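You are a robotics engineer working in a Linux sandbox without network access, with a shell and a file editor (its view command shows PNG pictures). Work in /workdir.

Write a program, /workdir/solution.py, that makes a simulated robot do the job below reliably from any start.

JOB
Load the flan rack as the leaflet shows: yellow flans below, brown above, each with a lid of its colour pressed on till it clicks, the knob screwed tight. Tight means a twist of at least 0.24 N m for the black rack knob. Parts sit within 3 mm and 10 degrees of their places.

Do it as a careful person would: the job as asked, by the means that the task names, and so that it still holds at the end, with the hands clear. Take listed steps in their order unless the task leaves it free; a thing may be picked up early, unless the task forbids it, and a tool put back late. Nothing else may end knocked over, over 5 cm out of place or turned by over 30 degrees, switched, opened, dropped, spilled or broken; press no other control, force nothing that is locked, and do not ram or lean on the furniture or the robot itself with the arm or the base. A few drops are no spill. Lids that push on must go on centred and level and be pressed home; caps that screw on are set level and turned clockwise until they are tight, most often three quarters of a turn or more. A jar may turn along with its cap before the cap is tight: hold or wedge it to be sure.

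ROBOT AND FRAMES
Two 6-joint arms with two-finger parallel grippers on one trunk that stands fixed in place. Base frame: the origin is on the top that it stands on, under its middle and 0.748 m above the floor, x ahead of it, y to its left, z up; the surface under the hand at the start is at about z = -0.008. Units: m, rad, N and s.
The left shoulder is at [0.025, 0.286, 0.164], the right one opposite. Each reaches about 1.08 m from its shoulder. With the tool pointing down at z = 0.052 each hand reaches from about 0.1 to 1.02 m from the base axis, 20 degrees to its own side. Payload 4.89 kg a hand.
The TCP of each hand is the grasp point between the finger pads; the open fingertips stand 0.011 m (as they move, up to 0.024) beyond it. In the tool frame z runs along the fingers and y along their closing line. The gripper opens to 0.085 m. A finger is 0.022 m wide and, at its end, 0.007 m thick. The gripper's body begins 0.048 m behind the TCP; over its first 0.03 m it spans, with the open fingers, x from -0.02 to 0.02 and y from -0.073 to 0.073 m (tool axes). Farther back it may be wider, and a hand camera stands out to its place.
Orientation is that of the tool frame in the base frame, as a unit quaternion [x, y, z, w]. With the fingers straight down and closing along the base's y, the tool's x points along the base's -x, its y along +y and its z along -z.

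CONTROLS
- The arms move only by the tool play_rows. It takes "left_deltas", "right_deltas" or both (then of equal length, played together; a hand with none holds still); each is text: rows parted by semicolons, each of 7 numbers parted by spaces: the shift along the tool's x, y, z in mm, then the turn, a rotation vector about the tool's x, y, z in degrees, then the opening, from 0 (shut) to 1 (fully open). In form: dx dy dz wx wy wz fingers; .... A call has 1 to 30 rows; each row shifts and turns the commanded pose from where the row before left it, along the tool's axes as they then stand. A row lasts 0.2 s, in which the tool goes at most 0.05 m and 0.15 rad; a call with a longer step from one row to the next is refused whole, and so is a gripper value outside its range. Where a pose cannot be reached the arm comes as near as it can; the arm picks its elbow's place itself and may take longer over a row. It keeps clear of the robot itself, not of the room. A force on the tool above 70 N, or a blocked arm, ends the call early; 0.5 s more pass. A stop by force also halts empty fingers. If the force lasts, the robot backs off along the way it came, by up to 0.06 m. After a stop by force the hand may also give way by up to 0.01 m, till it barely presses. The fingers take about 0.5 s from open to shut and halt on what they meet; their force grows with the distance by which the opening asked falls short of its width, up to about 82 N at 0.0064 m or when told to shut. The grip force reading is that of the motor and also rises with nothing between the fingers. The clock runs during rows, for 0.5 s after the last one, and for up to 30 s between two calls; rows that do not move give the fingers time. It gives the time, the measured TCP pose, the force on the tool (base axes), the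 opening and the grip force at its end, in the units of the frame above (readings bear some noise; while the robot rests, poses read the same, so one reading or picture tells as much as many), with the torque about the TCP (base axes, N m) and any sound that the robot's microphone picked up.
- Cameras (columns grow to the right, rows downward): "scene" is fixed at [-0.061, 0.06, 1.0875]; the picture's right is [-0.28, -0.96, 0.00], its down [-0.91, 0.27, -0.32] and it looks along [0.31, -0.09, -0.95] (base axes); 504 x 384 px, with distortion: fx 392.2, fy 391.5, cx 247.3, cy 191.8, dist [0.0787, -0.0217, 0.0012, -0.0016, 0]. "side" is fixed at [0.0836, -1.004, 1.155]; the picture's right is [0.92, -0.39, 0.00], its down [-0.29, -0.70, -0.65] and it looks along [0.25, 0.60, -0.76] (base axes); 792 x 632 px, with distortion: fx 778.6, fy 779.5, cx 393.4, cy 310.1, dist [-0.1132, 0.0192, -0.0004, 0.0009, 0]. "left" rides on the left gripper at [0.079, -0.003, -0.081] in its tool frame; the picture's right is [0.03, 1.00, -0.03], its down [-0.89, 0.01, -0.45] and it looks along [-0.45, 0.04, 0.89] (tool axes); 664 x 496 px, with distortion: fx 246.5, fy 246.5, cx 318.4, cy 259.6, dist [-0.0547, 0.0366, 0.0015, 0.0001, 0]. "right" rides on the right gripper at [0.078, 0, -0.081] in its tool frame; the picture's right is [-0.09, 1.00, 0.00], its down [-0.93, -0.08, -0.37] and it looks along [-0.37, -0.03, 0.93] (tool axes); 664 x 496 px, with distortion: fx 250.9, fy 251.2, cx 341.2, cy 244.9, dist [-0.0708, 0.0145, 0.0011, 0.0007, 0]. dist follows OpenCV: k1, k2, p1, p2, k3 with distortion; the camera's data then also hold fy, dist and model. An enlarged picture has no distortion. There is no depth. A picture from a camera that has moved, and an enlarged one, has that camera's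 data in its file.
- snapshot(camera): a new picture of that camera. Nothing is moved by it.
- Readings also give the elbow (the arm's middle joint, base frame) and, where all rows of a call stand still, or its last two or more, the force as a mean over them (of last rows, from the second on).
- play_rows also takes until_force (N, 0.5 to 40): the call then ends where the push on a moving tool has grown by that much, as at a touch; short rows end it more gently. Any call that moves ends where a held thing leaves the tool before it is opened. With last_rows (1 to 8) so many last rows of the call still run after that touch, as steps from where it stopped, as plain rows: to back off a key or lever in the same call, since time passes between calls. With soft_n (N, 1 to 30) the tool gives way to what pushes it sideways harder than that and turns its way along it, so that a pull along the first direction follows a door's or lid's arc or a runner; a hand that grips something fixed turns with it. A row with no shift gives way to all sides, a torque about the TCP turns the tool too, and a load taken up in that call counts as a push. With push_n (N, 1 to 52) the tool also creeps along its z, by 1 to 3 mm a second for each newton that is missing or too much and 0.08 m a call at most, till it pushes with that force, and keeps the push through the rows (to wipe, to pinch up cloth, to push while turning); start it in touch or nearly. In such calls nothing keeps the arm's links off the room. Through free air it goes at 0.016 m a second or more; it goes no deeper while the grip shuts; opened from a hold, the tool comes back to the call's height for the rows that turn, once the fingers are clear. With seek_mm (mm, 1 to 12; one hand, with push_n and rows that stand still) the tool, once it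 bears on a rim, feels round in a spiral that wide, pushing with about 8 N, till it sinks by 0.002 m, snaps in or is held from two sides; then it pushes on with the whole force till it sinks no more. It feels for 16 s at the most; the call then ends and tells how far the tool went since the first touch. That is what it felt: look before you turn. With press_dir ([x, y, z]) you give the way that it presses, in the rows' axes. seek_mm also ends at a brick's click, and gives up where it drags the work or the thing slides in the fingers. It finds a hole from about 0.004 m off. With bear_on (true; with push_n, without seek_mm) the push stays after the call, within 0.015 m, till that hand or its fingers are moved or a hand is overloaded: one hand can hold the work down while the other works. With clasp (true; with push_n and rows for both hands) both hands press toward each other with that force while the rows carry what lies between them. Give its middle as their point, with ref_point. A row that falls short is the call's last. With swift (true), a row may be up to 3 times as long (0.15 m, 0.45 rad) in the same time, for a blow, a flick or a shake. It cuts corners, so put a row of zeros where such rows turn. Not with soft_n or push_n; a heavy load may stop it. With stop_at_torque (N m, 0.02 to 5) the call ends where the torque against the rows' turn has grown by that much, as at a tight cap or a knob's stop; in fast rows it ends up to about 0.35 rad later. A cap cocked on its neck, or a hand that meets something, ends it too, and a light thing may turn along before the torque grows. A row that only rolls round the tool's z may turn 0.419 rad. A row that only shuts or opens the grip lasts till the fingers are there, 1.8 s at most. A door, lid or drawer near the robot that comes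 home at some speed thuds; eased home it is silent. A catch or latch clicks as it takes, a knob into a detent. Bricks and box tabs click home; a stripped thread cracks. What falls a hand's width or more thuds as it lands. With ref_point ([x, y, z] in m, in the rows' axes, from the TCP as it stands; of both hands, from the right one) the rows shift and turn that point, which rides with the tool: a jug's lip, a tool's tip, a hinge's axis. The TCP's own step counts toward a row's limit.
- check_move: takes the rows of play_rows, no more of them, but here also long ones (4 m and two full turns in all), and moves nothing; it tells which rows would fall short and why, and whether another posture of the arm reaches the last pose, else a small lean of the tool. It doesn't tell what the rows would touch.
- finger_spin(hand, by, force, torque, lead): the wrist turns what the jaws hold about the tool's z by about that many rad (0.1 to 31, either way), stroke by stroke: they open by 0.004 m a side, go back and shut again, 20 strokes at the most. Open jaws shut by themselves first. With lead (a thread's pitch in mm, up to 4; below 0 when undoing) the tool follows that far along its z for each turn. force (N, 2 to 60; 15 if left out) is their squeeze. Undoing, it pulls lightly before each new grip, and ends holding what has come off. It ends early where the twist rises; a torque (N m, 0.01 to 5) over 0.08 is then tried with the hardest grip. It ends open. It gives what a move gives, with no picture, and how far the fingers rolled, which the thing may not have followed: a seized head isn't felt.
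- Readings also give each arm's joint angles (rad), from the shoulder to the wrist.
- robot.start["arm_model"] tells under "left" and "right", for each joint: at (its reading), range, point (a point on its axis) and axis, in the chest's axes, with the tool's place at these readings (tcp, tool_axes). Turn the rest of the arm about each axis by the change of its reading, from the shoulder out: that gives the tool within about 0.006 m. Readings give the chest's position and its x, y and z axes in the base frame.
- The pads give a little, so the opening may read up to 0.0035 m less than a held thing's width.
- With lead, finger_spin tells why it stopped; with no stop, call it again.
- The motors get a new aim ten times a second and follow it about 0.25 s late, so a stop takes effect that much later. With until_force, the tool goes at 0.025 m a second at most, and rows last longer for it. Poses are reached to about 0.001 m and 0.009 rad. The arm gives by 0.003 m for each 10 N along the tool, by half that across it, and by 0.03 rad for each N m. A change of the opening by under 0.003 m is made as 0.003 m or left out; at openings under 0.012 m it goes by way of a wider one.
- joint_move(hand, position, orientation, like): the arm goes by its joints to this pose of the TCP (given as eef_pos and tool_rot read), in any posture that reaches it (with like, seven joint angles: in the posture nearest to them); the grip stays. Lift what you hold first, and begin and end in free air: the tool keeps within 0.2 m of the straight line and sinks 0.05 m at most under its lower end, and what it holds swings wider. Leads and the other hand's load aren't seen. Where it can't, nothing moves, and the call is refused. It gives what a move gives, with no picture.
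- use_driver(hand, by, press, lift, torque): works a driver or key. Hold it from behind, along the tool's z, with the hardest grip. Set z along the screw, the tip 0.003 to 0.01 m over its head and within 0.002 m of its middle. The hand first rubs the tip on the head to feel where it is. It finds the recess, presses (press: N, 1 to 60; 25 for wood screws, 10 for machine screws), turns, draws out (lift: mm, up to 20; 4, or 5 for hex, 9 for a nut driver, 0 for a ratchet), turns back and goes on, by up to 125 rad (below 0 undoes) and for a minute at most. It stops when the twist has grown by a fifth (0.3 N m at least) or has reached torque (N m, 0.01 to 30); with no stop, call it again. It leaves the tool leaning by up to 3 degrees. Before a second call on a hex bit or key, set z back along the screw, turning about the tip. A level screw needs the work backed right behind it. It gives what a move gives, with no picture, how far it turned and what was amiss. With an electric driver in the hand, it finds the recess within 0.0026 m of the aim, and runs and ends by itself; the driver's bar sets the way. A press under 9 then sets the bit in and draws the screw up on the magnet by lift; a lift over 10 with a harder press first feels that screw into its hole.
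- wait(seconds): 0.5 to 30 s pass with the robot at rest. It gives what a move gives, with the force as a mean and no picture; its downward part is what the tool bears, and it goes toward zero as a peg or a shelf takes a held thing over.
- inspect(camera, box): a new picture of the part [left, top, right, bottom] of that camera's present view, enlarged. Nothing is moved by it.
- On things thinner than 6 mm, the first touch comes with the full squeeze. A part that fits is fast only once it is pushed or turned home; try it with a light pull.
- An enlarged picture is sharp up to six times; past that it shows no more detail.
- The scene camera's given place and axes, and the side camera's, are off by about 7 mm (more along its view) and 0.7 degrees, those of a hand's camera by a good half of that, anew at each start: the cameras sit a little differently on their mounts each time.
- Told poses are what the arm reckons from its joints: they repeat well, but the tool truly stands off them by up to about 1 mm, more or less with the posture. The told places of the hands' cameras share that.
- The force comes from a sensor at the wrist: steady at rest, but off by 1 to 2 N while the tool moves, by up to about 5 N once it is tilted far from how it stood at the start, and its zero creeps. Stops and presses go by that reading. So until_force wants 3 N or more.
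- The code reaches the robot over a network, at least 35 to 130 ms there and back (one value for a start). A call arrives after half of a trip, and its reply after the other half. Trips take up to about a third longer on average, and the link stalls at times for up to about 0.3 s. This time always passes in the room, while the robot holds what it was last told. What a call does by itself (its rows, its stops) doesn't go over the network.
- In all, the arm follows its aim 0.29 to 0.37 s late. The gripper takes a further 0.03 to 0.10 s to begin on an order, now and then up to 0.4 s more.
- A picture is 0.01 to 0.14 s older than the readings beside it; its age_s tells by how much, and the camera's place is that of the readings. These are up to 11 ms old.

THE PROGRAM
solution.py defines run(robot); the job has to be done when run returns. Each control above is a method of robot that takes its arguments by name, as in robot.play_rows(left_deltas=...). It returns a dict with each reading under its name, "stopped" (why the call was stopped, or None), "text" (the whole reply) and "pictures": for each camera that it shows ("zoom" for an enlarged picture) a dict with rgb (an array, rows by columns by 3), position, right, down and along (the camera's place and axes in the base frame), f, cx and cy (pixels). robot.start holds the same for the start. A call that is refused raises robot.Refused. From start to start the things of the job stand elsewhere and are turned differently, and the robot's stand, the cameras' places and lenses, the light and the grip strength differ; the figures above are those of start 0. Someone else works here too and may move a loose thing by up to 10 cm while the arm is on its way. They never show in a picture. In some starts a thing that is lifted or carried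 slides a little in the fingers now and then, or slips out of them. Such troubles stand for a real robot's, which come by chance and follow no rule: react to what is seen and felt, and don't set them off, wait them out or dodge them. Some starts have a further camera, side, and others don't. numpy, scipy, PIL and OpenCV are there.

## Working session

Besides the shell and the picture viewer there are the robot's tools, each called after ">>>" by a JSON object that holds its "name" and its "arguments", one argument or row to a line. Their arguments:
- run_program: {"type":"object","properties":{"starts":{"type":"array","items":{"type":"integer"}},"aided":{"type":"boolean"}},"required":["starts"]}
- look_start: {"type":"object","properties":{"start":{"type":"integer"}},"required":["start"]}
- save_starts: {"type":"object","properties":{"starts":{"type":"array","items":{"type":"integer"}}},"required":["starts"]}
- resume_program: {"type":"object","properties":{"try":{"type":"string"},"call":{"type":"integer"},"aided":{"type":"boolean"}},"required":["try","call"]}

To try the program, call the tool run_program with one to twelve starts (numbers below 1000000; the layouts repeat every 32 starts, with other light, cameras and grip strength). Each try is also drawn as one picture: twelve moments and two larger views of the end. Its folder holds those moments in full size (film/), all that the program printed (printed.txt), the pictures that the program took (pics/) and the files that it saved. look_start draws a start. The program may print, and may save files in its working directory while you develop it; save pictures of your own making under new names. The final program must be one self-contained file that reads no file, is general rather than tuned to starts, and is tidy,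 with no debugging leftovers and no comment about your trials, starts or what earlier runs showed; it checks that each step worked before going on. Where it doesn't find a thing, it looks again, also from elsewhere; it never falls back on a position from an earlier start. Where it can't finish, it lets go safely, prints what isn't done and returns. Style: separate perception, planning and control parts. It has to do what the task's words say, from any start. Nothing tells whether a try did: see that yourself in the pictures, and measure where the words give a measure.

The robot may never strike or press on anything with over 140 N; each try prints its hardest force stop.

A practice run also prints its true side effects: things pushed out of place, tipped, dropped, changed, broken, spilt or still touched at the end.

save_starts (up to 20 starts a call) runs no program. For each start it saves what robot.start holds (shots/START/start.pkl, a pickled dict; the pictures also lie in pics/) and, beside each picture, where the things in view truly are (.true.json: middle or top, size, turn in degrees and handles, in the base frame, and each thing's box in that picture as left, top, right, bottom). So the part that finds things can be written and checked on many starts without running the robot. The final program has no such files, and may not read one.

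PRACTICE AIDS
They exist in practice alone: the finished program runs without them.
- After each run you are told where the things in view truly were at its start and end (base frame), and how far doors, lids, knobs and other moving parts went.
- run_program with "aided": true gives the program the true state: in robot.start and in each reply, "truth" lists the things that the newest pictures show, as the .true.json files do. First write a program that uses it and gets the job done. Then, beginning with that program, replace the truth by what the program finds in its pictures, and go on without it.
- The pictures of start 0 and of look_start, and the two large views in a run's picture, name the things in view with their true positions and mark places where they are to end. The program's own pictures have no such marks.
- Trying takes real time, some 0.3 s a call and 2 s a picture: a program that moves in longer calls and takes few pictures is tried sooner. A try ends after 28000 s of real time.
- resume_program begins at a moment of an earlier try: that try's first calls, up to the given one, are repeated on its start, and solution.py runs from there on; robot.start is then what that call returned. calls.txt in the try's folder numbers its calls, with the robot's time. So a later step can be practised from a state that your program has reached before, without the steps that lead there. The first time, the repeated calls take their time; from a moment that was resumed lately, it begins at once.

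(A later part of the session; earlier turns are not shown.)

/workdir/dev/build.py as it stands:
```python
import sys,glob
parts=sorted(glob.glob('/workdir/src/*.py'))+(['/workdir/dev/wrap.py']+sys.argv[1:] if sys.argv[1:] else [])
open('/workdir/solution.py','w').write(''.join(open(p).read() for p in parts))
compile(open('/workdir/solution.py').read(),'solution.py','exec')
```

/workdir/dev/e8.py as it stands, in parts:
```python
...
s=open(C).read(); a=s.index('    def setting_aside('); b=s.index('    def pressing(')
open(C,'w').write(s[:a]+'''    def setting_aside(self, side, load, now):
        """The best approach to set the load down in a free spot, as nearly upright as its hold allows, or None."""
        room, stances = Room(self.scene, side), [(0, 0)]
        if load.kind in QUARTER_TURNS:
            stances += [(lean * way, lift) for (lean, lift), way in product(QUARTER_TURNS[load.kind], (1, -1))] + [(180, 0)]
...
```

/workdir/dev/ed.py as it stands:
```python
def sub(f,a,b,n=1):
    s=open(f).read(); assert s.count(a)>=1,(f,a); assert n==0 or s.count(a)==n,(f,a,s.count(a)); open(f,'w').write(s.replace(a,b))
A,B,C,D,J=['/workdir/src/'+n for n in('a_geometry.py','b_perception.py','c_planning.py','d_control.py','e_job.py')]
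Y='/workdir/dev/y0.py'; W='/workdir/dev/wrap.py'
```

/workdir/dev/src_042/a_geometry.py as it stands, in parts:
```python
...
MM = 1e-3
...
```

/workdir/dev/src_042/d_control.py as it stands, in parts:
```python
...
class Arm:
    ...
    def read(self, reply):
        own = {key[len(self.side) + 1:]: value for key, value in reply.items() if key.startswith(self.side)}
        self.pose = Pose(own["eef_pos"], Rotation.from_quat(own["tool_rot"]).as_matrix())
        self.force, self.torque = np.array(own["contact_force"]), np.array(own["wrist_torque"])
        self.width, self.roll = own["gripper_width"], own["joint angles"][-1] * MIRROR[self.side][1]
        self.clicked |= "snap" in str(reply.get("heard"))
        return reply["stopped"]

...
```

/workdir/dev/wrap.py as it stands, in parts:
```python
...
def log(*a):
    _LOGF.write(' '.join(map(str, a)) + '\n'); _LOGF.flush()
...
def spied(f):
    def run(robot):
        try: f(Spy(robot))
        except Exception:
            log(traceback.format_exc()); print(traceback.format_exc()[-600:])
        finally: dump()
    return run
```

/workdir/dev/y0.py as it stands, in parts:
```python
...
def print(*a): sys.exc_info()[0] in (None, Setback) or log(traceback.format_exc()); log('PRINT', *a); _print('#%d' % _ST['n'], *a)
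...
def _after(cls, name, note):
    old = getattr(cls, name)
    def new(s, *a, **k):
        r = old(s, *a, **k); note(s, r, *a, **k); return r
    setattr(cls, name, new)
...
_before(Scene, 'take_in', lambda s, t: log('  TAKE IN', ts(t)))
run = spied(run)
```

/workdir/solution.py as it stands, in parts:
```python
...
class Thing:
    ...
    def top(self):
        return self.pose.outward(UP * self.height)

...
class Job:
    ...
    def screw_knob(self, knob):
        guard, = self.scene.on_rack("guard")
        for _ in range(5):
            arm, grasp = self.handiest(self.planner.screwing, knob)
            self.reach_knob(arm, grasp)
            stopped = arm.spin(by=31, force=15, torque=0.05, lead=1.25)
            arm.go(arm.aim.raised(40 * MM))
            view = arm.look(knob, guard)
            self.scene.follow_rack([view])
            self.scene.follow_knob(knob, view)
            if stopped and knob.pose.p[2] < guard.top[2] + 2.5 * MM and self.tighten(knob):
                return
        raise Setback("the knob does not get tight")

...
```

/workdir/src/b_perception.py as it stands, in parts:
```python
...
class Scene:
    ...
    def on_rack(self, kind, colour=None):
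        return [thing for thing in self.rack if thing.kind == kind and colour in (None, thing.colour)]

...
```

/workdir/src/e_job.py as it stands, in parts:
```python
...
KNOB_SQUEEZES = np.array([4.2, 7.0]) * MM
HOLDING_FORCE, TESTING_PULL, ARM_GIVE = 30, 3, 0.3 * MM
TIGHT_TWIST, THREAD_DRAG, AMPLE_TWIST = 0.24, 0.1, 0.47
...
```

```bash
cd /workdir/dev; export OMP_NUM_THREADS=1 OPENBLAS_NUM_THREADS=1; python - <<'E'
from ed import *
sub(J,'HOLDING_FORCE, TESTING_PULL, ARM_GIVE = 30, 3, 0.3 * MM','HOLDING_FORCE, TESTING_PULL, ARM_GIVE = 30, 4, 0.3 * MM')
sub(Y,"run = spied(run)","_after(Scene, 'knob_on_thread', lambda s, r, v: log('    on thread', (r.pose.p - s.on_rack('guard')[0].top) / MM, '%.2f' % r.score))\nrun = spied(run)")
E
(NEAR=1 timeout 500 python dry.py foot 0 6 22 32 54 > a.txt 2>&1 &  timeout 500 python dry.py foot 31 7 2 9 13 > b.txt 2>&1; wait); cat a.txt b.txt | cut -c1-230; cd ..; python dev/build.py dev/y0.py
```

```text
0 foot (127.0 -150.7 -8.4 y111.0 l0.0) 18 views 2 47s Setback: the brown flan cannot go onto the rack as it is held |   aside brown flan (260.0 80.0 -2.4 y0.0 l0.0) | The rack is loaded and the knob is tight.
6 foot (173.9 60.0 -4.8 y0.4 l0.0) 18 views 4 51s Setback: the yellow lid cannot go onto the rack as it is held |   aside yellow lid (300.0 60.0 -4.8 y-0.0 l0.0) | The rack is loaded and the knob is tight.
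22 foot (173.4 -105.5 -5.0 y-35.7 l0.0) 18 views 3 36s Setback: the yellow flan cannot go onto the rack as it is held |   aside yellow flan (420.0 80.0 -5.0 y0.0 l0.0) | The rack is loaded and the knob is tight.
32 foot (131.2 -96.2 -8.4 y79.7 l0.0) 18 views 3 38s OK
54 foot (158.1 -106.9 -5.0 y-44.1 l0.0) 18 views 3 35s Setback: the yellow flan cannot go onto the rack as it is held |   aside yellow flan (280.0 -60.0 -5.0 y0.0 l0.0) | The rack is loaded and the knob is tight.
31 foot (293.2 28.2 -7.5 y104.2 l0.0) 18 views 5 39s OK
7 foot (230.7 -31.1 -6.8 y-6.4 l0.0) 18 views 5 40s OK
2 foot (181.7 -97.9 -2.5 y77.6 l0.0) 18 views 3 38s OK
9 foot (224.4 55.2 -0.8 y-47.4 l0.0) 18 views 4 34s OK
13 foot (330.1 86.4 -4.4 y35.2 l0.0) 18 views 5 37s OK
```

>>> {"name": "run_program", "arguments": {
  "starts": [2018,2019,2025,2028,2029,2030,2031,2032,2034,2038]
}}

```text
start 2018: the program ran to its end; ended at 969 s after 438 calls; force stops 0; side effects: none; picture: runs/043_start2018/film.png
truly, at the start (base frame, m): rack foot middle [0.268, -0.108, 0.073], turned -3.0 degrees; three-cup tier middle [0.58, 0.148, 0.025], turned -167.0 degrees; three-cup tier middle [0.467, -0.438, 0.025], turned -112.0 degrees; egg flan middle [0.368, 0.042, 0.024], turned -70.0 degrees; egg flan middle [0.305, 0.106, 0.024], turned -132.0 degrees; egg flan middle [0.27, 0.049, 0.024], turned 115.0 degrees; coffee flan middle [0.395, 0.213, 0.024], turned 125.0 degrees; coffee flan middle [0.28, 0.23, 0.024], turned -39.0 degrees; coffee flan middle [0.378, 0.136, 0.024], turned 10.0 degrees; spoked lid guard middle [0.455, -0.071, 0.006], turned -100.0 degrees; yellow flan lid middle [0.305, -0.449, 0.009], turned 134.0 degrees; yellow flan lid middle [0.223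, -0.364, 0.009], turned -101.0 degrees; yellow flan lid middle [0.31, -0.29, 0.009], turned -58.0 degrees; brown flan lid middle [0.205, -0.471, 0.009], turned 4.0 degrees; brown flan lid middle [0.297, -0.379, 0.009], turned 114.0 degrees; brown flan lid middle [0.212, -0.264, 0.009], turned 51.0 degrees
truly, at the end (base frame, m): rack foot middle [0.267, -0.108, 0.073], turned -3.0 degrees; three-cup tier middle [0.277, -0.115, 0.092], turned -123.0 degrees; three-cup tier middle [0.277, -0.114, 0.037], turned -124.0 degrees; egg flan middle [0.306, -0.133, 0.034], turned -130.0 degrees; egg flan middle [0.271, -0.063, 0.034], turned -71.0 degrees; egg flan middle [0.227, -0.129, 0.034], turned 64.0 degrees; coffee flan middle [0.228, -0.13, 0.09], turned 127.0 degrees; coffee flan middle [0.271, -0.063, 0.09], turned -39.0 degrees; coffee flan middle [0.307, -0.134, 0.09], turned -50.0 degrees; spoked lid guard middle [0.268, -0.108, 0.129], turned -123.0 degrees; yellow flan lid middle [0.227, -0.129, 0.053], turned -16.0 degrees; yellow flan lid middle [0.271, -0.063, 0.053], turned -91.0 degrees; yellow flan lid middle [0.306, -0.133, 0.054], turned -108.0 degrees; brown flan lid middle [0.271, -0.063, 0.109], turned 56.0 degrees; brown flan lid middle [0.228, -0.13, 0.109], turned 114.0 degrees; brown flan lid middle [0.307, -0.134, 0.109], turned 50.0 degrees
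#438 The rack is loaded and the knob is tight.

start 2019: the program ran to its end; ended at 868 s after 417 calls; force stops 0; side effects: none; picture: runs/043_start2019/film.png
truly, at the start (base frame, m): rack foot middle [0.285, -0.063, 0.073], turned -78.0 degrees; three-cup tier middle [0.558, 0.229, 0.026], turned -65.0 degrees; three-cup tier middle [0.53, -0.454, 0.026], turned 112.0 degrees; egg flan middle [0.241, 0.058, 0.025], turned -101.0 degrees; egg flan middle [0.252, 0.151, 0.025], turned -14.0 degrees; egg flan middle [0.351, 0.241, 0.025], turned -80.0 degrees; coffee flan middle [0.255, 0.228, 0.025], turned 162.0 degrees; coffee flan middle [0.32, 0.153, 0.025], turned 176.0 degrees; coffee flan middle [0.353, 0.064, 0.025], turned -48.0 degrees; spoked lid guard middle [0.448, -0.016, 0.008], turned -102.0 degrees; yellow flan lid middle [0.328, -0.435, 0.011], turned 75.0 degrees; yellow flan lid middle [0.287, -0.342, 0.011], turned -152.0 degrees; yellow flan lid middle [0.319, -0.238, 0.011], turned 109.0 degrees; brown flan lid middle [0.393, -0.368, 0.011], turned 99.0 degrees; brown flan lid middle [0.194, -0.414, 0.005], turned -107.0 degrees; brown flan lid middle [0.219, -0.291, 0.011], turned -170.0 degrees
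truly, at the end (base frame, m): rack foot middle [0.284, -0.064, 0.073], turned -78.0 degrees; three-cup tier middle [0.296, -0.061, 0.037], turned -78.0 degrees; three-cup tier middle [0.281, -0.074, 0.091], turned 161.0 degrees; egg flan middle [0.328, -0.054, 0.035], turned -110.0 degrees; egg flan middle [0.256, -0.032, 0.035], turned -174.0 degrees; egg flan middle [0.272, -0.105, 0.035], turned -170.0 degrees; coffee flan middle [0.327, -0.055, 0.088], turned 165.0 degrees; coffee flan middle [0.271, -0.105, 0.088], turned -134.0 degrees; coffee flan middle [0.256, -0.031, 0.088], turned -67.0 degrees; spoked lid guard middle [0.285, -0.064, 0.126], turned -77.0 degrees; yellow flan lid middle [0.272, -0.105, 0.053], turned -95.0 degrees; yellow flan lid middle [0.328, -0.054, 0.053], turned -149.0 degrees; yellow flan lid middle [0.256, -0.032, 0.053], turned -141.0 degrees; brown flan lid middle [0.256, -0.031, 0.107], turned 159.0 degrees; brown flan lid middle [0.327, -0.055, 0.107], turned -106.0 degrees; brown flan lid middle [0.271, -0.105, 0.107], turned -141.0 degrees
#417 The rack is loaded and the knob is tight.

start 2025: the program ran to its end; ended at 1004 s after 484 calls; force stops 0; side effects: none; picture: runs/043_start2025/film.png
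truly, at the start (base frame, m): rack foot middle [0.303, 0.05, 0.075], turned -88.0 degrees; three-cup tier middle [0.639, 0.32, 0.027], turned -80.0 degrees; three-cup tier middle [0.552, -0.337, 0.027], turned -79.0 degrees; egg flan middle [0.449, 0.369, 0.026], turned 37.0 degrees; egg flan middle [0.344, 0.439, 0.026], turned -111.0 degrees; egg flan middle [0.399, 0.218, 0.026], turned -84.0 degrees; coffee flan middle [0.322, 0.323, 0.026], turned 72.0 degrees; coffee flan middle [0.421, 0.299, 0.026], turned -113.0 degrees; coffee flan middle [0.322, 0.248, 0.026], turned -166.0 degrees; spoked lid guard middle [0.485, 0.099, 0.008], turned -87.0 degrees; yellow flan lid middle [0.166, -0.289, 0.005], turned 94.0 degrees; yellow flan lid middle [0.337, -0.159, 0.011], turned -132.0 degrees; yellow flan lid middle [0.365, -0.253, 0.011], turned 57.0 degrees; brown flan lid middle [0.224, -0.126, 0.011], turned 173.0 degrees; brown flan lid middle [0.242, -0.212, 0.011], turned -13.0 degrees; brown flan lid middle [0.301, -0.09, 0.011], turned -165.0 degrees
truly, at the end (base frame, m): rack foot middle [0.303, 0.05, 0.075], turned -88.0 degrees; three-cup tier middle [0.314, 0.051, 0.093], turned -88.0 degrees; three-cup tier middle [0.315, 0.05, 0.039], turned -89.0 degrees; egg flan middle [0.348, 0.051, 0.036], turned 116.0 degrees; egg flan middle [0.28, 0.088, 0.036], turned -10.0 degrees; egg flan middle [0.282, 0.011, 0.036], turned -106.0 degrees; coffee flan middle [0.281, 0.011, 0.091], turned 144.0 degrees; coffee flan middle [0.347, 0.051, 0.091], turned -111.0 degrees; coffee flan middle [0.279, 0.089, 0.091], turned -164.0 degrees; spoked lid guard middle [0.302, 0.05, 0.129], turned -90.0 degrees; yellow flan lid middle [0.348, 0.051, 0.055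], turned 95.0 degrees; yellow flan lid middle [0.282, 0.011, 0.055], turned 28.0 degrees; yellow flan lid middle [0.28, 0.088, 0.055], turned 136.0 degrees; brown flan lid middle [0.347, 0.051, 0.11], turned 173.0 degrees; brown flan lid middle [0.279, 0.089, 0.11], turned -41.0 degrees; brown flan lid middle [0.281, 0.011, 0.11], turned -95.0 degrees
#81 Setback: the yellow flan slipped out of the fingers
#484 The rack is loaded and the knob is tight.

start 2028: the program ran to its end; ended at 857 s after 430 calls; force stops 0; side effects: none; picture: runs/043_start2028/film.png
truly, at the start (base frame, m): rack foot middle [0.283, 0.006, 0.07], turned -97.0 degrees; three-cup tier middle [0.598, 0.3, 0.024], turned 161.0 degrees; three-cup tier middle [0.529, -0.397, 0.024], turned -165.0 degrees; egg flan middle [0.421, 0.344, 0.023], turned 69.0 degrees; egg flan middle [0.298, 0.256, 0.023], turned -98.0 degrees; egg flan middle [0.371, 0.163, 0.023], turned -98.0 degrees; coffee flan middle [0.32, 0.356, 0.023], turned 175.0 degrees; coffee flan middle [0.396, 0.236, 0.023], turned 0.0 degrees; coffee flan middle [0.287, 0.174, 0.023], turned -98.0 degrees; spoked lid guard middle [0.44, 0.023, 0.006], turned 178.0 degrees; yellow flan lid middle [0.209, -0.338, 0.013], turned -47.0 degrees; yellow flan lid middle [0.314, -0.232, 0.009], turned -98.0 degrees; yellow flan lid middle [0.242, -0.138, 0.009], turned -98.0 degrees; brown flan lid middle [0.303, -0.314, 0.009], turned -98.0 degrees; brown flan lid middle [0.223, -0.203, 0.009], turned -136.0 degrees; brown flan lid middle [0.325, -0.149, 0.009], turned -98.0 degrees
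truly, at the end (base frame, m): rack foot middle [0.283, 0.007, 0.07], turned -97.0 degrees; three-cup tier middle [0.277, -0.002, 0.035], turned 143.0 degrees; three-cup tier middle [0.277, -0.002, 0.088], turned 143.0 degrees; egg flan middle [0.267, 0.046, 0.033], turned -91.0 degrees; egg flan middle [0.257, -0.028, 0.033], turned 143.0 degrees; egg flan middle [0.326, 0.001, 0.033], turned -167.0 degrees; coffee flan middle [0.257, -0.028, 0.085], turned -171.0 degrees; coffee flan middle [0.326, 0.001, 0.085], turned -6.0 degrees; coffee flan middle [0.267, 0.046, 0.085], turned -169.0 degrees; spoked lid guard middle [0.283, 0.006, 0.122], turned -157.0 degrees; yellow flan lid middle [0.326, 0.001, 0.051], turned -47.0 degrees; yellow flan lid middle [0.267, 0.046, 0.051], turned -17.0 degrees; yellow flan lid middle [0.257, -0.028, 0.051], turned -144.0 degrees; brown flan lid middle [0.326, 0.001, 0.104], turned -98.0 degrees; brown flan lid middle [0.257, -0.028, 0.104], turned -116.0 degrees; brown flan lid middle [0.267, 0.046, 0.104], turned -54.0 degrees
#430 The rack is loaded and the knob is tight.

start 2029: the program ran to its end; ended at 958 s after 443 calls; force stops 0; side effects: none; picture: runs/043_start2029/film.png
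truly, at the start (base frame, m): rack foot middle [0.272, 0.046, 0.071], turned -92.0 degrees; three-cup tier middle [0.582, 0.332, 0.023], turned -97.0 degrees; three-cup tier middle [0.47, -0.295, 0.023], turned 1.0 degrees; egg flan middle [0.28, 0.293, 0.023], turned -9.0 degrees; egg flan middle [0.351, 0.302, 0.023], turned 128.0 degrees; egg flan middle [0.27, 0.231, 0.023], turned 22.0 degrees; coffee flan middle [0.277, 0.398, 0.023], turned 58.0 degrees; coffee flan middle [0.4, 0.394, 0.023], turned 85.0 degrees; coffee flan middle [0.339, 0.229, 0.023], turned 6.0 degrees; spoked lid guard middle [0.457, 0.098, 0.005], turned -104.0 degrees; yellow flan lid middle [0.224, -0.261, 0.008], turned 118.0 degrees; yellow flan lid middle [0.312, -0.204, 0.008], turned -57.0 degrees; yellow flan lid middle [0.3, -0.276, 0.008], turned 71.0 degrees; brown flan lid middle [0.243, -0.131, 0.008], turned -178.0 degrees; brown flan lid middle [0.121, -0.235, 0.002], turned 174.0 degrees; brown flan lid middle [0.322, -0.103, 0.008], turned -176.0 degrees
truly, at the end (base frame, m): rack foot middle [0.272, 0.046, 0.071], turned -92.0 degrees; three-cup tier middle [0.283, 0.046, 0.035], turned -91.0 degrees; three-cup tier middle [0.267, 0.056, 0.09], turned 28.0 degrees; egg flan middle [0.317, 0.045, 0.032], turned 91.0 degrees; egg flan middle [0.25, 0.085, 0.032], turned -92.0 degrees; egg flan middle [0.249, 0.007, 0.032], turned 11.0 degrees; coffee flan middle [0.317, 0.044, 0.087], turned 56.0 degrees; coffee flan middle [0.248, 0.008, 0.087], turned 113.0 degrees; coffee flan middle [0.251, 0.085, 0.087], turned -65.0 degrees; spoked lid guard middle [0.272, 0.047, 0.126], turned -93.0 degrees; yellow flan lid middle [0.317, 0.045, 0.051], turned 118.0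 degrees; yellow flan lid middle [0.25, 0.085, 0.051], turned 12.0 degrees; yellow flan lid middle [0.249, 0.007, 0.051], turned -129.0 degrees; brown flan lid middle [0.248, 0.008, 0.106], turned -179.0 degrees; brown flan lid middle [0.317, 0.044, 0.106], turned 173.0 degrees; brown flan lid middle [0.251, 0.085, 0.106], turned 114.0 degrees
#443 The rack is loaded and the knob is tight.

start 2030: the program ran to its end; ended at 962 s after 440 calls; force stops 0; side effects: none; picture: runs/043_start2030/film.png
truly, at the start (base frame, m): rack foot middle [0.258, -0.026, 0.068], turned -97.0 degrees; three-cup tier middle [0.455, 0.282, 0.02], turned 130.0 degrees; three-cup tier middle [0.508, -0.339, 0.02], turned -173.0 degrees; egg flan middle [0.311, 0.263, 0.02], turned 29.0 degrees; egg flan middle [0.242, 0.143, 0.02], turned 110.0 degrees; egg flan middle [0.226, 0.28, 0.02], turned 71.0 degrees; coffee flan middle [0.235, 0.211, 0.02], turned 67.0 degrees; coffee flan middle [0.339, 0.198, 0.02], turned -102.0 degrees; coffee flan middle [0.329, 0.135, 0.02], turned 134.0 degrees; spoked lid guard middle [0.423, 0.055, 0.002], turned -85.0 degrees; yellow flan lid middle [0.276, -0.395, 0.009], turned -77.0 degrees; yellow flan lid middle [0.325, -0.15, 0.011], turned -19.0 degrees; yellow flan lid middle [0.206, -0.207, 0.005], turned -3.0 degrees; brown flan lid middle [0.355, -0.397, 0.011], turned -61.0 degrees; brown flan lid middle [0.246, -0.289, 0.005], turned -76.0 degrees; brown flan lid middle [0.339, -0.26, 0.005], turned 171.0 degrees
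truly, at the end (base frame, m): rack foot middle [0.257, -0.027, 0.068], turned -97.0 degrees; three-cup tier middle [0.25, -0.035, 0.032], turned 143.0 degrees; three-cup tier middle [0.25, -0.035, 0.086], turned 142.0 degrees; egg flan middle [0.24, 0.014, 0.03], turned 139.0 degrees; egg flan middle [0.3, -0.032, 0.03], turned -171.0 degrees; egg flan middle [0.23, -0.062, 0.03], turned 70.0 degrees; coffee flan middle [0.301, -0.032, 0.083], turned 66.0 degrees; coffee flan middle [0.24, 0.015, 0.083], turned 167.0 degrees; coffee flan middle [0.23, -0.062, 0.083], turned 134.0 degrees; spoked lid guard middle [0.257, -0.027, 0.121], turned -97.0 degrees; yellow flan lid middle [0.23, -0.062, 0.048], turned -177.0 degrees; yellow flan lid middle [0.3, -0.032, 0.048], turned -20.0 degrees; yellow flan lid middle [0.24, 0.014, 0.048], turned 61.0 degrees; brown flan lid middle [0.24, 0.015, 0.102], turned -101.0 degrees; brown flan lid middle [0.301, -0.032, 0.102], turned -78.0 degrees; brown flan lid middle [0.23, -0.062, 0.102], turned -139.0 degrees
#440 The rack is loaded and the knob is tight.

start 2031: the program ran to its end; ended at 1076 s after 490 calls; force stops 0; side effects: none; picture: runs/043_start2031/film.png
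truly, at the start (base frame, m): rack foot middle [0.294, -0.024, 0.072], turned -82.0 degrees; three-cup tier middle [0.633, 0.254, 0.025], turned -123.0 degrees; three-cup tier middle [0.507, -0.37, 0.025], turned -162.0 degrees; egg flan middle [0.374, 0.349, 0.025], turned 128.0 degrees; egg flan middle [0.313, 0.251, 0.025], turned 58.0 degrees; egg flan middle [0.262, 0.178, 0.025], turned 69.0 degrees; coffee flan middle [0.31, 0.358, 0.025], turned 169.0 degrees; coffee flan middle [0.41, 0.264, 0.025], turned -135.0 degrees; coffee flan middle [0.38, 0.176, 0.025], turned -133.0 degrees; spoked lid guard middle [0.453, 0.057, 0.007], turned -99.0 degrees; yellow flan lid middle [0.204, -0.351, 0.011], turned -13.0 degrees; yellow flan lid middle [0.333, -0.257, 0.011], turned -59.0 degrees; yellow flan lid middle [0.308, -0.342, 0.011], turned -47.0 degrees; brown flan lid middle [0.329, -0.188, 0.011], turned -84.0 degrees; brown flan lid middle [0.137, -0.256, 0.004], turned -67.0 degrees; brown flan lid middle [0.221, -0.149, 0.011], turned 76.0 degrees
truly, at the end (base frame, m): rack foot middle [0.293, -0.022, 0.072], turned -83.0 degrees; three-cup tier middle [0.304, -0.021, 0.09], turned -85.0 degrees; three-cup tier middle [0.289, -0.032, 0.037], turned 157.0 degrees; egg flan middle [0.267, 0.014, 0.034], turned -73.0 degrees; egg flan middle [0.337, -0.016, 0.034], turned 45.0 degrees; egg flan middle [0.276, -0.062, 0.034], turned -13.0 degrees; coffee flan middle [0.268, 0.013, 0.088], turned 94.0 degrees; coffee flan middle [0.336, -0.018, 0.088], turned -157.0 degrees; coffee flan middle [0.275, -0.062, 0.088], turned -148.0 degrees; spoked lid guard middle [0.293, -0.022, 0.125], turned -84.0 degrees; yellow flan lid middle [0.276, -0.062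, 0.053], turned -105.0 degrees; yellow flan lid middle [0.267, 0.014, 0.053], turned 90.0 degrees; yellow flan lid middle [0.337, -0.016, 0.053], turned -49.0 degrees; brown flan lid middle [0.275, -0.062, 0.106], turned -68.0 degrees; brown flan lid middle [0.336, -0.018, 0.106], turned -70.0 degrees; brown flan lid middle [0.268, 0.013, 0.106], turned 75.0 degrees
#179 Setback: the jaws did not close on the yellow lid alone
#490 The rack is loaded and the knob is tight.

start 2032: the program ran to its end; ended at 899 s after 426 calls; force stops 0; side effects: none; picture: runs/043_start2032/film.png
truly, at the start (base frame, m): rack foot middle [0.302, -0.063, 0.07], turned -69.0 degrees; three-cup tier middle [0.572, 0.266, 0.024], turned 127.0 degrees; three-cup tier middle [0.568, -0.37, 0.024], turned 106.0 degrees; egg flan middle [0.382, 0.312, 0.027], turned -74.0 degrees; egg flan middle [0.278, 0.172, 0.024], turned 40.0 degrees; egg flan middle [0.357, 0.205, 0.024], turned 38.0 degrees; coffee flan middle [0.303, 0.27, 0.024], turned 3.0 degrees; coffee flan middle [0.38, 0.107, 0.024], turned -155.0 degrees; coffee flan middle [0.278, 0.109, 0.024], turned -178.0 degrees; spoked lid guard middle [0.438, -0.017, 0.005], turned -105.0 degrees; yellow flan lid middle [0.244, -0.192, 0.009], turned 137.0 degrees; yellow flan lid middle [0.361, -0.318, 0.009], turned -34.0 degrees; yellow flan lid middle [0.285, -0.28, 0.009], turned -14.0 degrees; brown flan lid middle [0.36, -0.392, 0.009], turned -70.0 degrees; brown flan lid middle [0.368, -0.207, 0.009], turned -178.0 degrees; brown flan lid middle [0.268, -0.387, 0.009], turned -59.0 degrees
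truly, at the end (base frame, m): rack foot middle [0.301, -0.062, 0.07], turned -71.0 degrees; three-cup tier middle [0.294, -0.055, 0.035], turned 48.0 degrees; three-cup tier middle [0.293, -0.055, 0.088], turned 49.0 degrees; egg flan middle [0.344, -0.048, 0.033], turned -85.0 degrees; egg flan middle [0.269, -0.033, 0.033], turned -81.0 degrees; egg flan middle [0.293, -0.105, 0.033], turned -72.0 degrees; coffee flan middle [0.293, -0.105, 0.086], turned 62.0 degrees; coffee flan middle [0.268, -0.033, 0.086], turned -165.0 degrees; coffee flan middle [0.343, -0.048, 0.086], turned -179.0 degrees; spoked lid guard middle [0.301, -0.062, 0.124], turned -131.0 degrees; yellow flan lid middle [0.269, -0.033, 0.051], turned -14.0 degrees; yellow flan lid middle [0.293, -0.105, 0.051], turned -25.0 degrees; yellow flan lid middle [0.344, -0.048, 0.051], turned -14.0 degrees; brown flan lid middle [0.268, -0.033, 0.104], turned -91.0 degrees; brown flan lid middle [0.293, -0.105, 0.104], turned 180.0 degrees; brown flan lid middle [0.343, -0.048, 0.104], turned -60.0 degrees
#426 The rack is loaded and the knob is tight.

start 2034: the program ran to its end; ended at 918 s after 426 calls; force stops 0; side effects: none; picture: runs/043_start2034/film.png
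truly, at the start (base frame, m): rack foot middle [0.269, 0.035, 0.066], turned -105.0 degrees; three-cup tier middle [0.576, 0.275, 0.021], turned -113.0 degrees; three-cup tier middle [0.413, -0.313, 0.021], turned 77.0 degrees; egg flan middle [0.283, 0.313, 0.021], turned -102.0 degrees; egg flan middle [0.271, 0.187, 0.021], turned -153.0 degrees; egg flan middle [0.355, 0.165, 0.021], turned 22.0 degrees; coffee flan middle [0.33, 0.377, 0.021], turned -138.0 degrees; coffee flan middle [0.346, 0.272, 0.021], turned 35.0 degrees; coffee flan middle [0.406, 0.349, 0.021], turned 122.0 degrees; spoked lid guard middle [0.445, 0.063, 0.003], turned -111.0 degrees; yellow flan lid middle [0.163, -0.301, 0.01], turned 139.0 degrees; yellow flan lid middle [0.279, -0.279, 0.006], turned 133.0 degrees; yellow flan lid middle [0.19, -0.191, 0.006], turned -17.0 degrees; brown flan lid middle [0.288, -0.197, 0.006], turned 150.0 degrees; brown flan lid middle [0.295, -0.111, 0.006], turned 8.0 degrees; brown flan lid middle [0.197, -0.109, 0.006], turned 32.0 degrees
truly, at the end (base frame, m): rack foot middle [0.269, 0.036, 0.066], turned -105.0 degrees; three-cup tier middle [0.28, 0.033, 0.032], turned -105.0 degrees; three-cup tier middle [0.262, 0.028, 0.084], turned 135.0 degrees; egg flan middle [0.259, 0.077, 0.03], turned -91.0 degrees; egg flan middle [0.311, 0.024, 0.03], turned 141.0 degrees; egg flan middle [0.24, 0.006, 0.03], turned -104.0 degrees; coffee flan middle [0.259, 0.076, 0.082], turned 165.0 degrees; coffee flan middle [0.239, 0.005, 0.082], turned 44.0 degrees; coffee flan middle [0.311, 0.024, 0.082], turned 124.0 degrees; spoked lid guard middle [0.269, 0.036, 0.118], turned -107.0 degrees; yellow flan lid middle [0.311, 0.024, 0.048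], turned 128.0 degrees; yellow flan lid middle [0.259, 0.077, 0.048], turned -146.0 degrees; yellow flan lid middle [0.24, 0.006, 0.048], turned 43.0 degrees; brown flan lid middle [0.239, 0.005, 0.1], turned 170.0 degrees; brown flan lid middle [0.259, 0.076, 0.1], turned 79.0 degrees; brown flan lid middle [0.311, 0.024, 0.1], turned 32.0 degrees
#426 The rack is loaded and the knob is tight.

start 2038: the program ran to its end; ended at 962 s after 446 calls; force stops 0; side effects: none; picture: runs/043_start2038/film.png
truly, at the start (base frame, m): rack foot middle [0.245, -0.091, 0.068], turned -93.0 degrees; three-cup tier middle [0.489, 0.21, 0.021], turned -159.0 degrees; three-cup tier middle [0.5, -0.436, 0.021], turned -31.0 degrees; egg flan middle [0.328, 0.176, 0.021], turned -61.0 degrees; egg flan middle [0.223, 0.165, 0.021], turned 167.0 degrees; egg flan middle [0.318, 0.05, 0.021], turned 20.0 degrees; coffee flan middle [0.231, 0.272, 0.021], turned -147.0 degrees; coffee flan middle [0.328, 0.27, 0.021], turned 92.0 degrees; coffee flan middle [0.223, 0.06, 0.021], turned -163.0 degrees; spoked lid guard middle [0.416, -0.03, 0.004], turned -107.0 degrees; yellow flan lid middle [0.313, -0.403, 0.007], turned -14.0 degrees; yellow flan lid middle [0.195, -0.352, 0.007], turned -31.0 degrees; yellow flan lid middle [0.196, -0.248, 0.007], turned 163.0 degrees; brown flan lid middle [0.214, -0.429, 0.007], turned 164.0 degrees; brown flan lid middle [0.299, -0.339, 0.007], turned 9.0 degrees; brown flan lid middle [0.305, -0.267, 0.007], turned 78.0 degrees
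truly, at the end (base frame, m): rack foot middle [0.244, -0.091, 0.068], turned -95.0 degrees; three-cup tier middle [0.239, -0.099, 0.033], turned 145.0 degrees; three-cup tier middle [0.24, -0.081, 0.086], turned 25.0 degrees; egg flan middle [0.227, -0.051, 0.03], turned 148.0 degrees; egg flan middle [0.22, -0.126, 0.03], turned 56.0 degrees; egg flan middle [0.289, -0.094, 0.03], turned 39.0 degrees; coffee flan middle [0.289, -0.095, 0.083], turned -149.0 degrees; coffee flan middle [0.226, -0.052, 0.083], turned 52.0 degrees; coffee flan middle [0.22, -0.127, 0.083], turned -146.0 degrees; spoked lid guard middle [0.245, -0.091, 0.121], turned -96.0 degrees; yellow flan lid middle [0.22, -0.126, 0.049], turned -86.0 degrees; yellow flan lid middle [0.289, -0.094, 0.049], turned -29.0 degrees; yellow flan lid middle [0.227, -0.051, 0.049], turned -119.0 degrees; brown flan lid middle [0.289, -0.095, 0.102], turned 162.0 degrees; brown flan lid middle [0.22, -0.127, 0.102], turned 7.0 degrees; brown flan lid middle [0.226, -0.052, 0.102], turned 138.0 degrees
#446 The rack is loaded and the knob is tight.
```

```bash
cd /workdir; python - <<'E'
import re,glob
for f in sorted(glob.glob('/workdir/runs/043*/dev.txt')):
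    t=open(f).read(); L=[l for l in t.splitlines() if l.startswith('#') and ' F [' in l]
    F=lambda l:float(re.search(r'F \[([^\]]*)\]',l)[1].split()[2]); z=lambda l:float(re.search(r'\(\S+ \S+ (\S+) y',l)[1])
    i=[i for i,l in enumerate(L) if 'push_n=4 soft' in l][0]; j=i
    while ' g0' not in L[j] and float(re.search(r' w(\S+)',L[j])[1])<40: j+=1
    print(f.split('/')[-2],'pull',[F(l) for l in L[i:j]],'rise %.1f'%max(z(l)-z(L[i]) for l in L[i:j]),'snaps',t.count('snap'),'twist',re.findall(r'twist =(\S+)',t))
    print('     spins',[int('STOP' in l) for l in L if 'finger_spin' in l],[' '.join(m.split()) for m in re.findall(r'on thread (.*)',t)],'min rack',min(map(float,re.findall(r'    rack \(.*\) (\S+)',t))),'min held',min(map(float,re.findall(r'held .* score (\S+)',t))),'min locate',min((float(b),a) for a,b in re.findall(r'locate (.*?) \(.* score (\S+)',t)))
E
```

```text
043_start2018 pull [4.3, 1.7, -0.8, -3.7, -1.1] rise 0.1 snaps 6 twist ['0.48']
     spins [0, 0, 1] ['[-0.83 -0.05 4.06] 0.75', '[-1.04 -0.07 1.54] 0.70', '[-1.06 0.09 0.34] 0.63'] min rack 0.45 min held 0.65 min locate (0.09, 'tier')
043_start2019 pull [2.7, 0.3, 0.0, -5.7, -0.3] rise 0.0 snaps 6 twist ['0.49']
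     spins [0, 0, 1] ['[-0.56 -0.31 4.38] 0.81', '[-0.54 -0.5 1.3 ] 0.81', '[-0.51 -0.48 1.2 ] 0.79'] min rack 0.41 min held 0.69 min locate (0.09, 'tier')
043_start2025 pull [3.0, 0.4, -1.6, -1.7, -5.9, -2.8] rise 0.0 snaps 6 twist ['0.56']
     spins [0, 1] ['[-0.12 -0.83 1.91] 0.79', '[-0.05 -0.58 -0.84] 0.77'] min rack 0.36 min held 0.59 min locate (0.11, 'tier')
043_start2028 pull [3.3, 0.4, -2.5, -6.0, -0.3] rise 0.0 snaps 6 twist ['0.48']
     spins [0, 1] ['[-0.23 0.25 2.61] 0.80', '[-0.8 0.15 0.55] 0.77'] min rack 0.39 min held 0.58 min locate (0.11, 'tier')
043_start2029 pull [2.1, -0.9, -0.6, -4.1, -7.5, -4.9] rise 0.0 snaps 6 twist ['0.54']
     spins [0, 0, 1] ['[-0.67 0.67 4.6 ] 0.81', '[-0.77 0.4 1.44] 0.80', '[-0.79 0.27 1.06] 0.78'] min rack 0.38 min held 0.64 min locate (0.1, 'tier')
043_start2030 pull [5.0, 0.0, -0.2, -3.0, -4.9, -3.2] rise 0.1 snaps 6 twist ['0.49']
     spins [0, 1] ['[-0.13 -0.6 3.16] 0.77', '[ 0.02 -0.56 0.27] 0.77'] min rack 0.41 min held 0.64 min locate (0.11, 'tier')
043_start2031 pull [2.8, 0.1, -3.0, -6.3, -3.5] rise 0.0 snaps 6 twist ['0.52']
     spins [0, 0, 1] ['[-0.21 -0.22 3.29] 0.66', '[-0.33 -0.2 -0.15] 0.60', '[0.7 0.08 2.01] 0.57'] min rack 0.44 min held 0.64 min locate (0.11, 'tier')
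043_start2032 pull [4.0, 0.4, 0.8, -2.7, -5.6, -3.1] rise 0.2 snaps 6 twist ['0.57']
     spins [0, 1] ['[ 0.3 -0.16 3.95] 0.74', '[-0. 0.04 0.93] 0.70'] min rack 0.36 min held 0.62 min locate (0.1, 'tier')
043_start2034 pull [3.5, 0.8, -2.4, -5.8, -3.0] rise 0.0 snaps 6 twist ['0.53']
     spins [0, 1] ['[0.06 0.28 3.58] 0.76', '[0.05 0.42 0.95] 0.73'] min rack 0.38 min held 0.68 min locate (0.11, 'tier')
043_start2038 pull [3.3, 0.6, 0.6, -2.8, -6.1, -3.1] rise 0.0 snaps 6 twist ['0.59']
     spins [0, 0, 1] ['[-1.03 -0.78 4.8 ] 0.69', '[-1.03 -0.76 1.62] 0.73', '[-0.92 -0.75 0.97] 0.74'] min rack 0.41 min held 0.58 min locate (0.13, 'tier')
```

```bash
cd /workdir/dev; python - <<'E'
from ed import *
sub(J,'guard.top[2] + 2.5 * MM','guard.top[2] + 3.5 * MM')
E
cd ..; cp -r src dev/src_044; python dev/build.py; md5sum solution.py; awk 'length>120' solution.py | wc -l; sed -n '/---- fastening/,/def hold_foot/p' solution.py
```

```text
3b1df11eedb2a3255288ac9f98424e58  solution.py
0
    # ---- fastening

    def handiest(self, plan, thing):
        """The arm that gets at a thing on the rack best, and its approach; the other one makes way."""
        options = [(arm, approach) for arm in self.arms.values() if (approach := plan(arm.side, thing, arm.aim))]
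        if not options:
            raise Setback(f"neither hand gets at the {thing}")
        arm, approach = min(options, key=lambda option: option[1].cost)
        self.make_way(arm)
        return arm, approach

    def press_lid(self, lid):
        """Presses the lid's middle with the shut fingers, harder each time, till it has clicked."""
        arm, press = self.handiest(self.planner.pressing, lid)
        arm.clicked = False
        self.travel(arm, press.entry, press.opening, [press.hand])
        arm.go(press.hand.raised(-5 * MM), 3 * MM, until_force=4)
        for force in LID_PRESSES:
            if not arm.clicked:
                arm.follow([arm.aim] * 12, push_n=force)
        arm.go(arm.aim.raised(40 * MM))
        if not arm.clicked:
            self.scene.rack.remove(lid)
            self.scene.loose.append(lid)
            self.pick(arm, lid)
            raise Setback(f"the {lid} did not click")

    def turn_knob(self, arm, angle, step, **options):
        rolls = np.arange(step, angle + step / 2, step)
        return arm.follow([arm.aim @ Pose.upright((0, 0, 0), roll) for roll in rolls], **options)

    def start_thread(self, arm, free_force):
        """Gives the held knob a first turn and eases it up; the thread has taken it if the rack begins to pull."""
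        self.turn_knob(arm, np.clip(2.8 - arm.roll, 8 * DEG, np.pi), 8 * DEG, push_n=4, soft_n=2)
        arm.aim = arm.pose
        for _ in range(12):
            arm.go(arm.aim.raised(1 * MM))
            if free_force - arm.force[2] > TESTING_PULL:
                arm.go(arm.aim.raised(-1.5 * MM))
                return True
        return False

    def screw_knob(self, knob):
        guard, = self.scene.on_rack("guard")
        for _ in range(5):
            arm, grasp = self.handiest(self.planner.screwing, knob)
            self.reach_knob(arm, grasp)
            stopped = arm.spin(by=31, force=15, torque=0.05, lead=1.25)
            arm.go(arm.aim.raised(40 * MM))
            views = []
            for roll in (70 * DEG, -50 * DEG):
                self.travel(arm, grasp.entry @ Pose.upright((0, 0, 0), roll))
                views.append(arm.look(knob, guard))
            self.scene.follow_rack(views)
            self.scene.follow_knob(knob, views)
            if stopped and knob.pose.p[2] < guard.top[2] + 3.5 * MM and self.tighten(knob):
                return
        raise Setback("the knob does not get tight")

    def reach_knob(self, arm, grasp):
        self.travel(arm, grasp.entry, grasp.opening, [grasp.hand])
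        if arm.go(grasp.hand, 5 * MM, until_force=5):
            self.give_up(arm, grasp, "the fingers met something on the way to the knob")

    def tighten(self, knob):
        """One hand holds the foot down while the other turns the seated knob; tells whether it is tight."""
        holds = [(hold, holder, grasp, arm) for holder, arm in permutations(self.arms.values())
                 if (hold := self.planner.holding(holder.side, holder.aim))
                 and (grasp := self.planner.screwing(arm.side, knob, arm.aim, hold))]
        if not holds:
            raise Setback("neither hand has room to hold the foot down")
        hold, holder, grasp, arm = min(holds, key=lambda option: option[0].cost)
        self.hold_foot(holder, hold)
        try:
            twist = 0.0
            for squeeze in KNOB_SQUEEZES:
                if twist < AMPLE_TWIST:
                    self.reach_knob(arm, grasp)
                    twist = max(twist, self.twist_knob(arm, knob, squeeze))
            return twist > TIGHT_TWIST + THREAD_DRAG
        finally:
            holder.go(hold.entry.raised(HOLDING_FORCE * ARM_GIVE))
            holder.go(hold.lookout)

    def hold_foot(self, arm, hold):
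```

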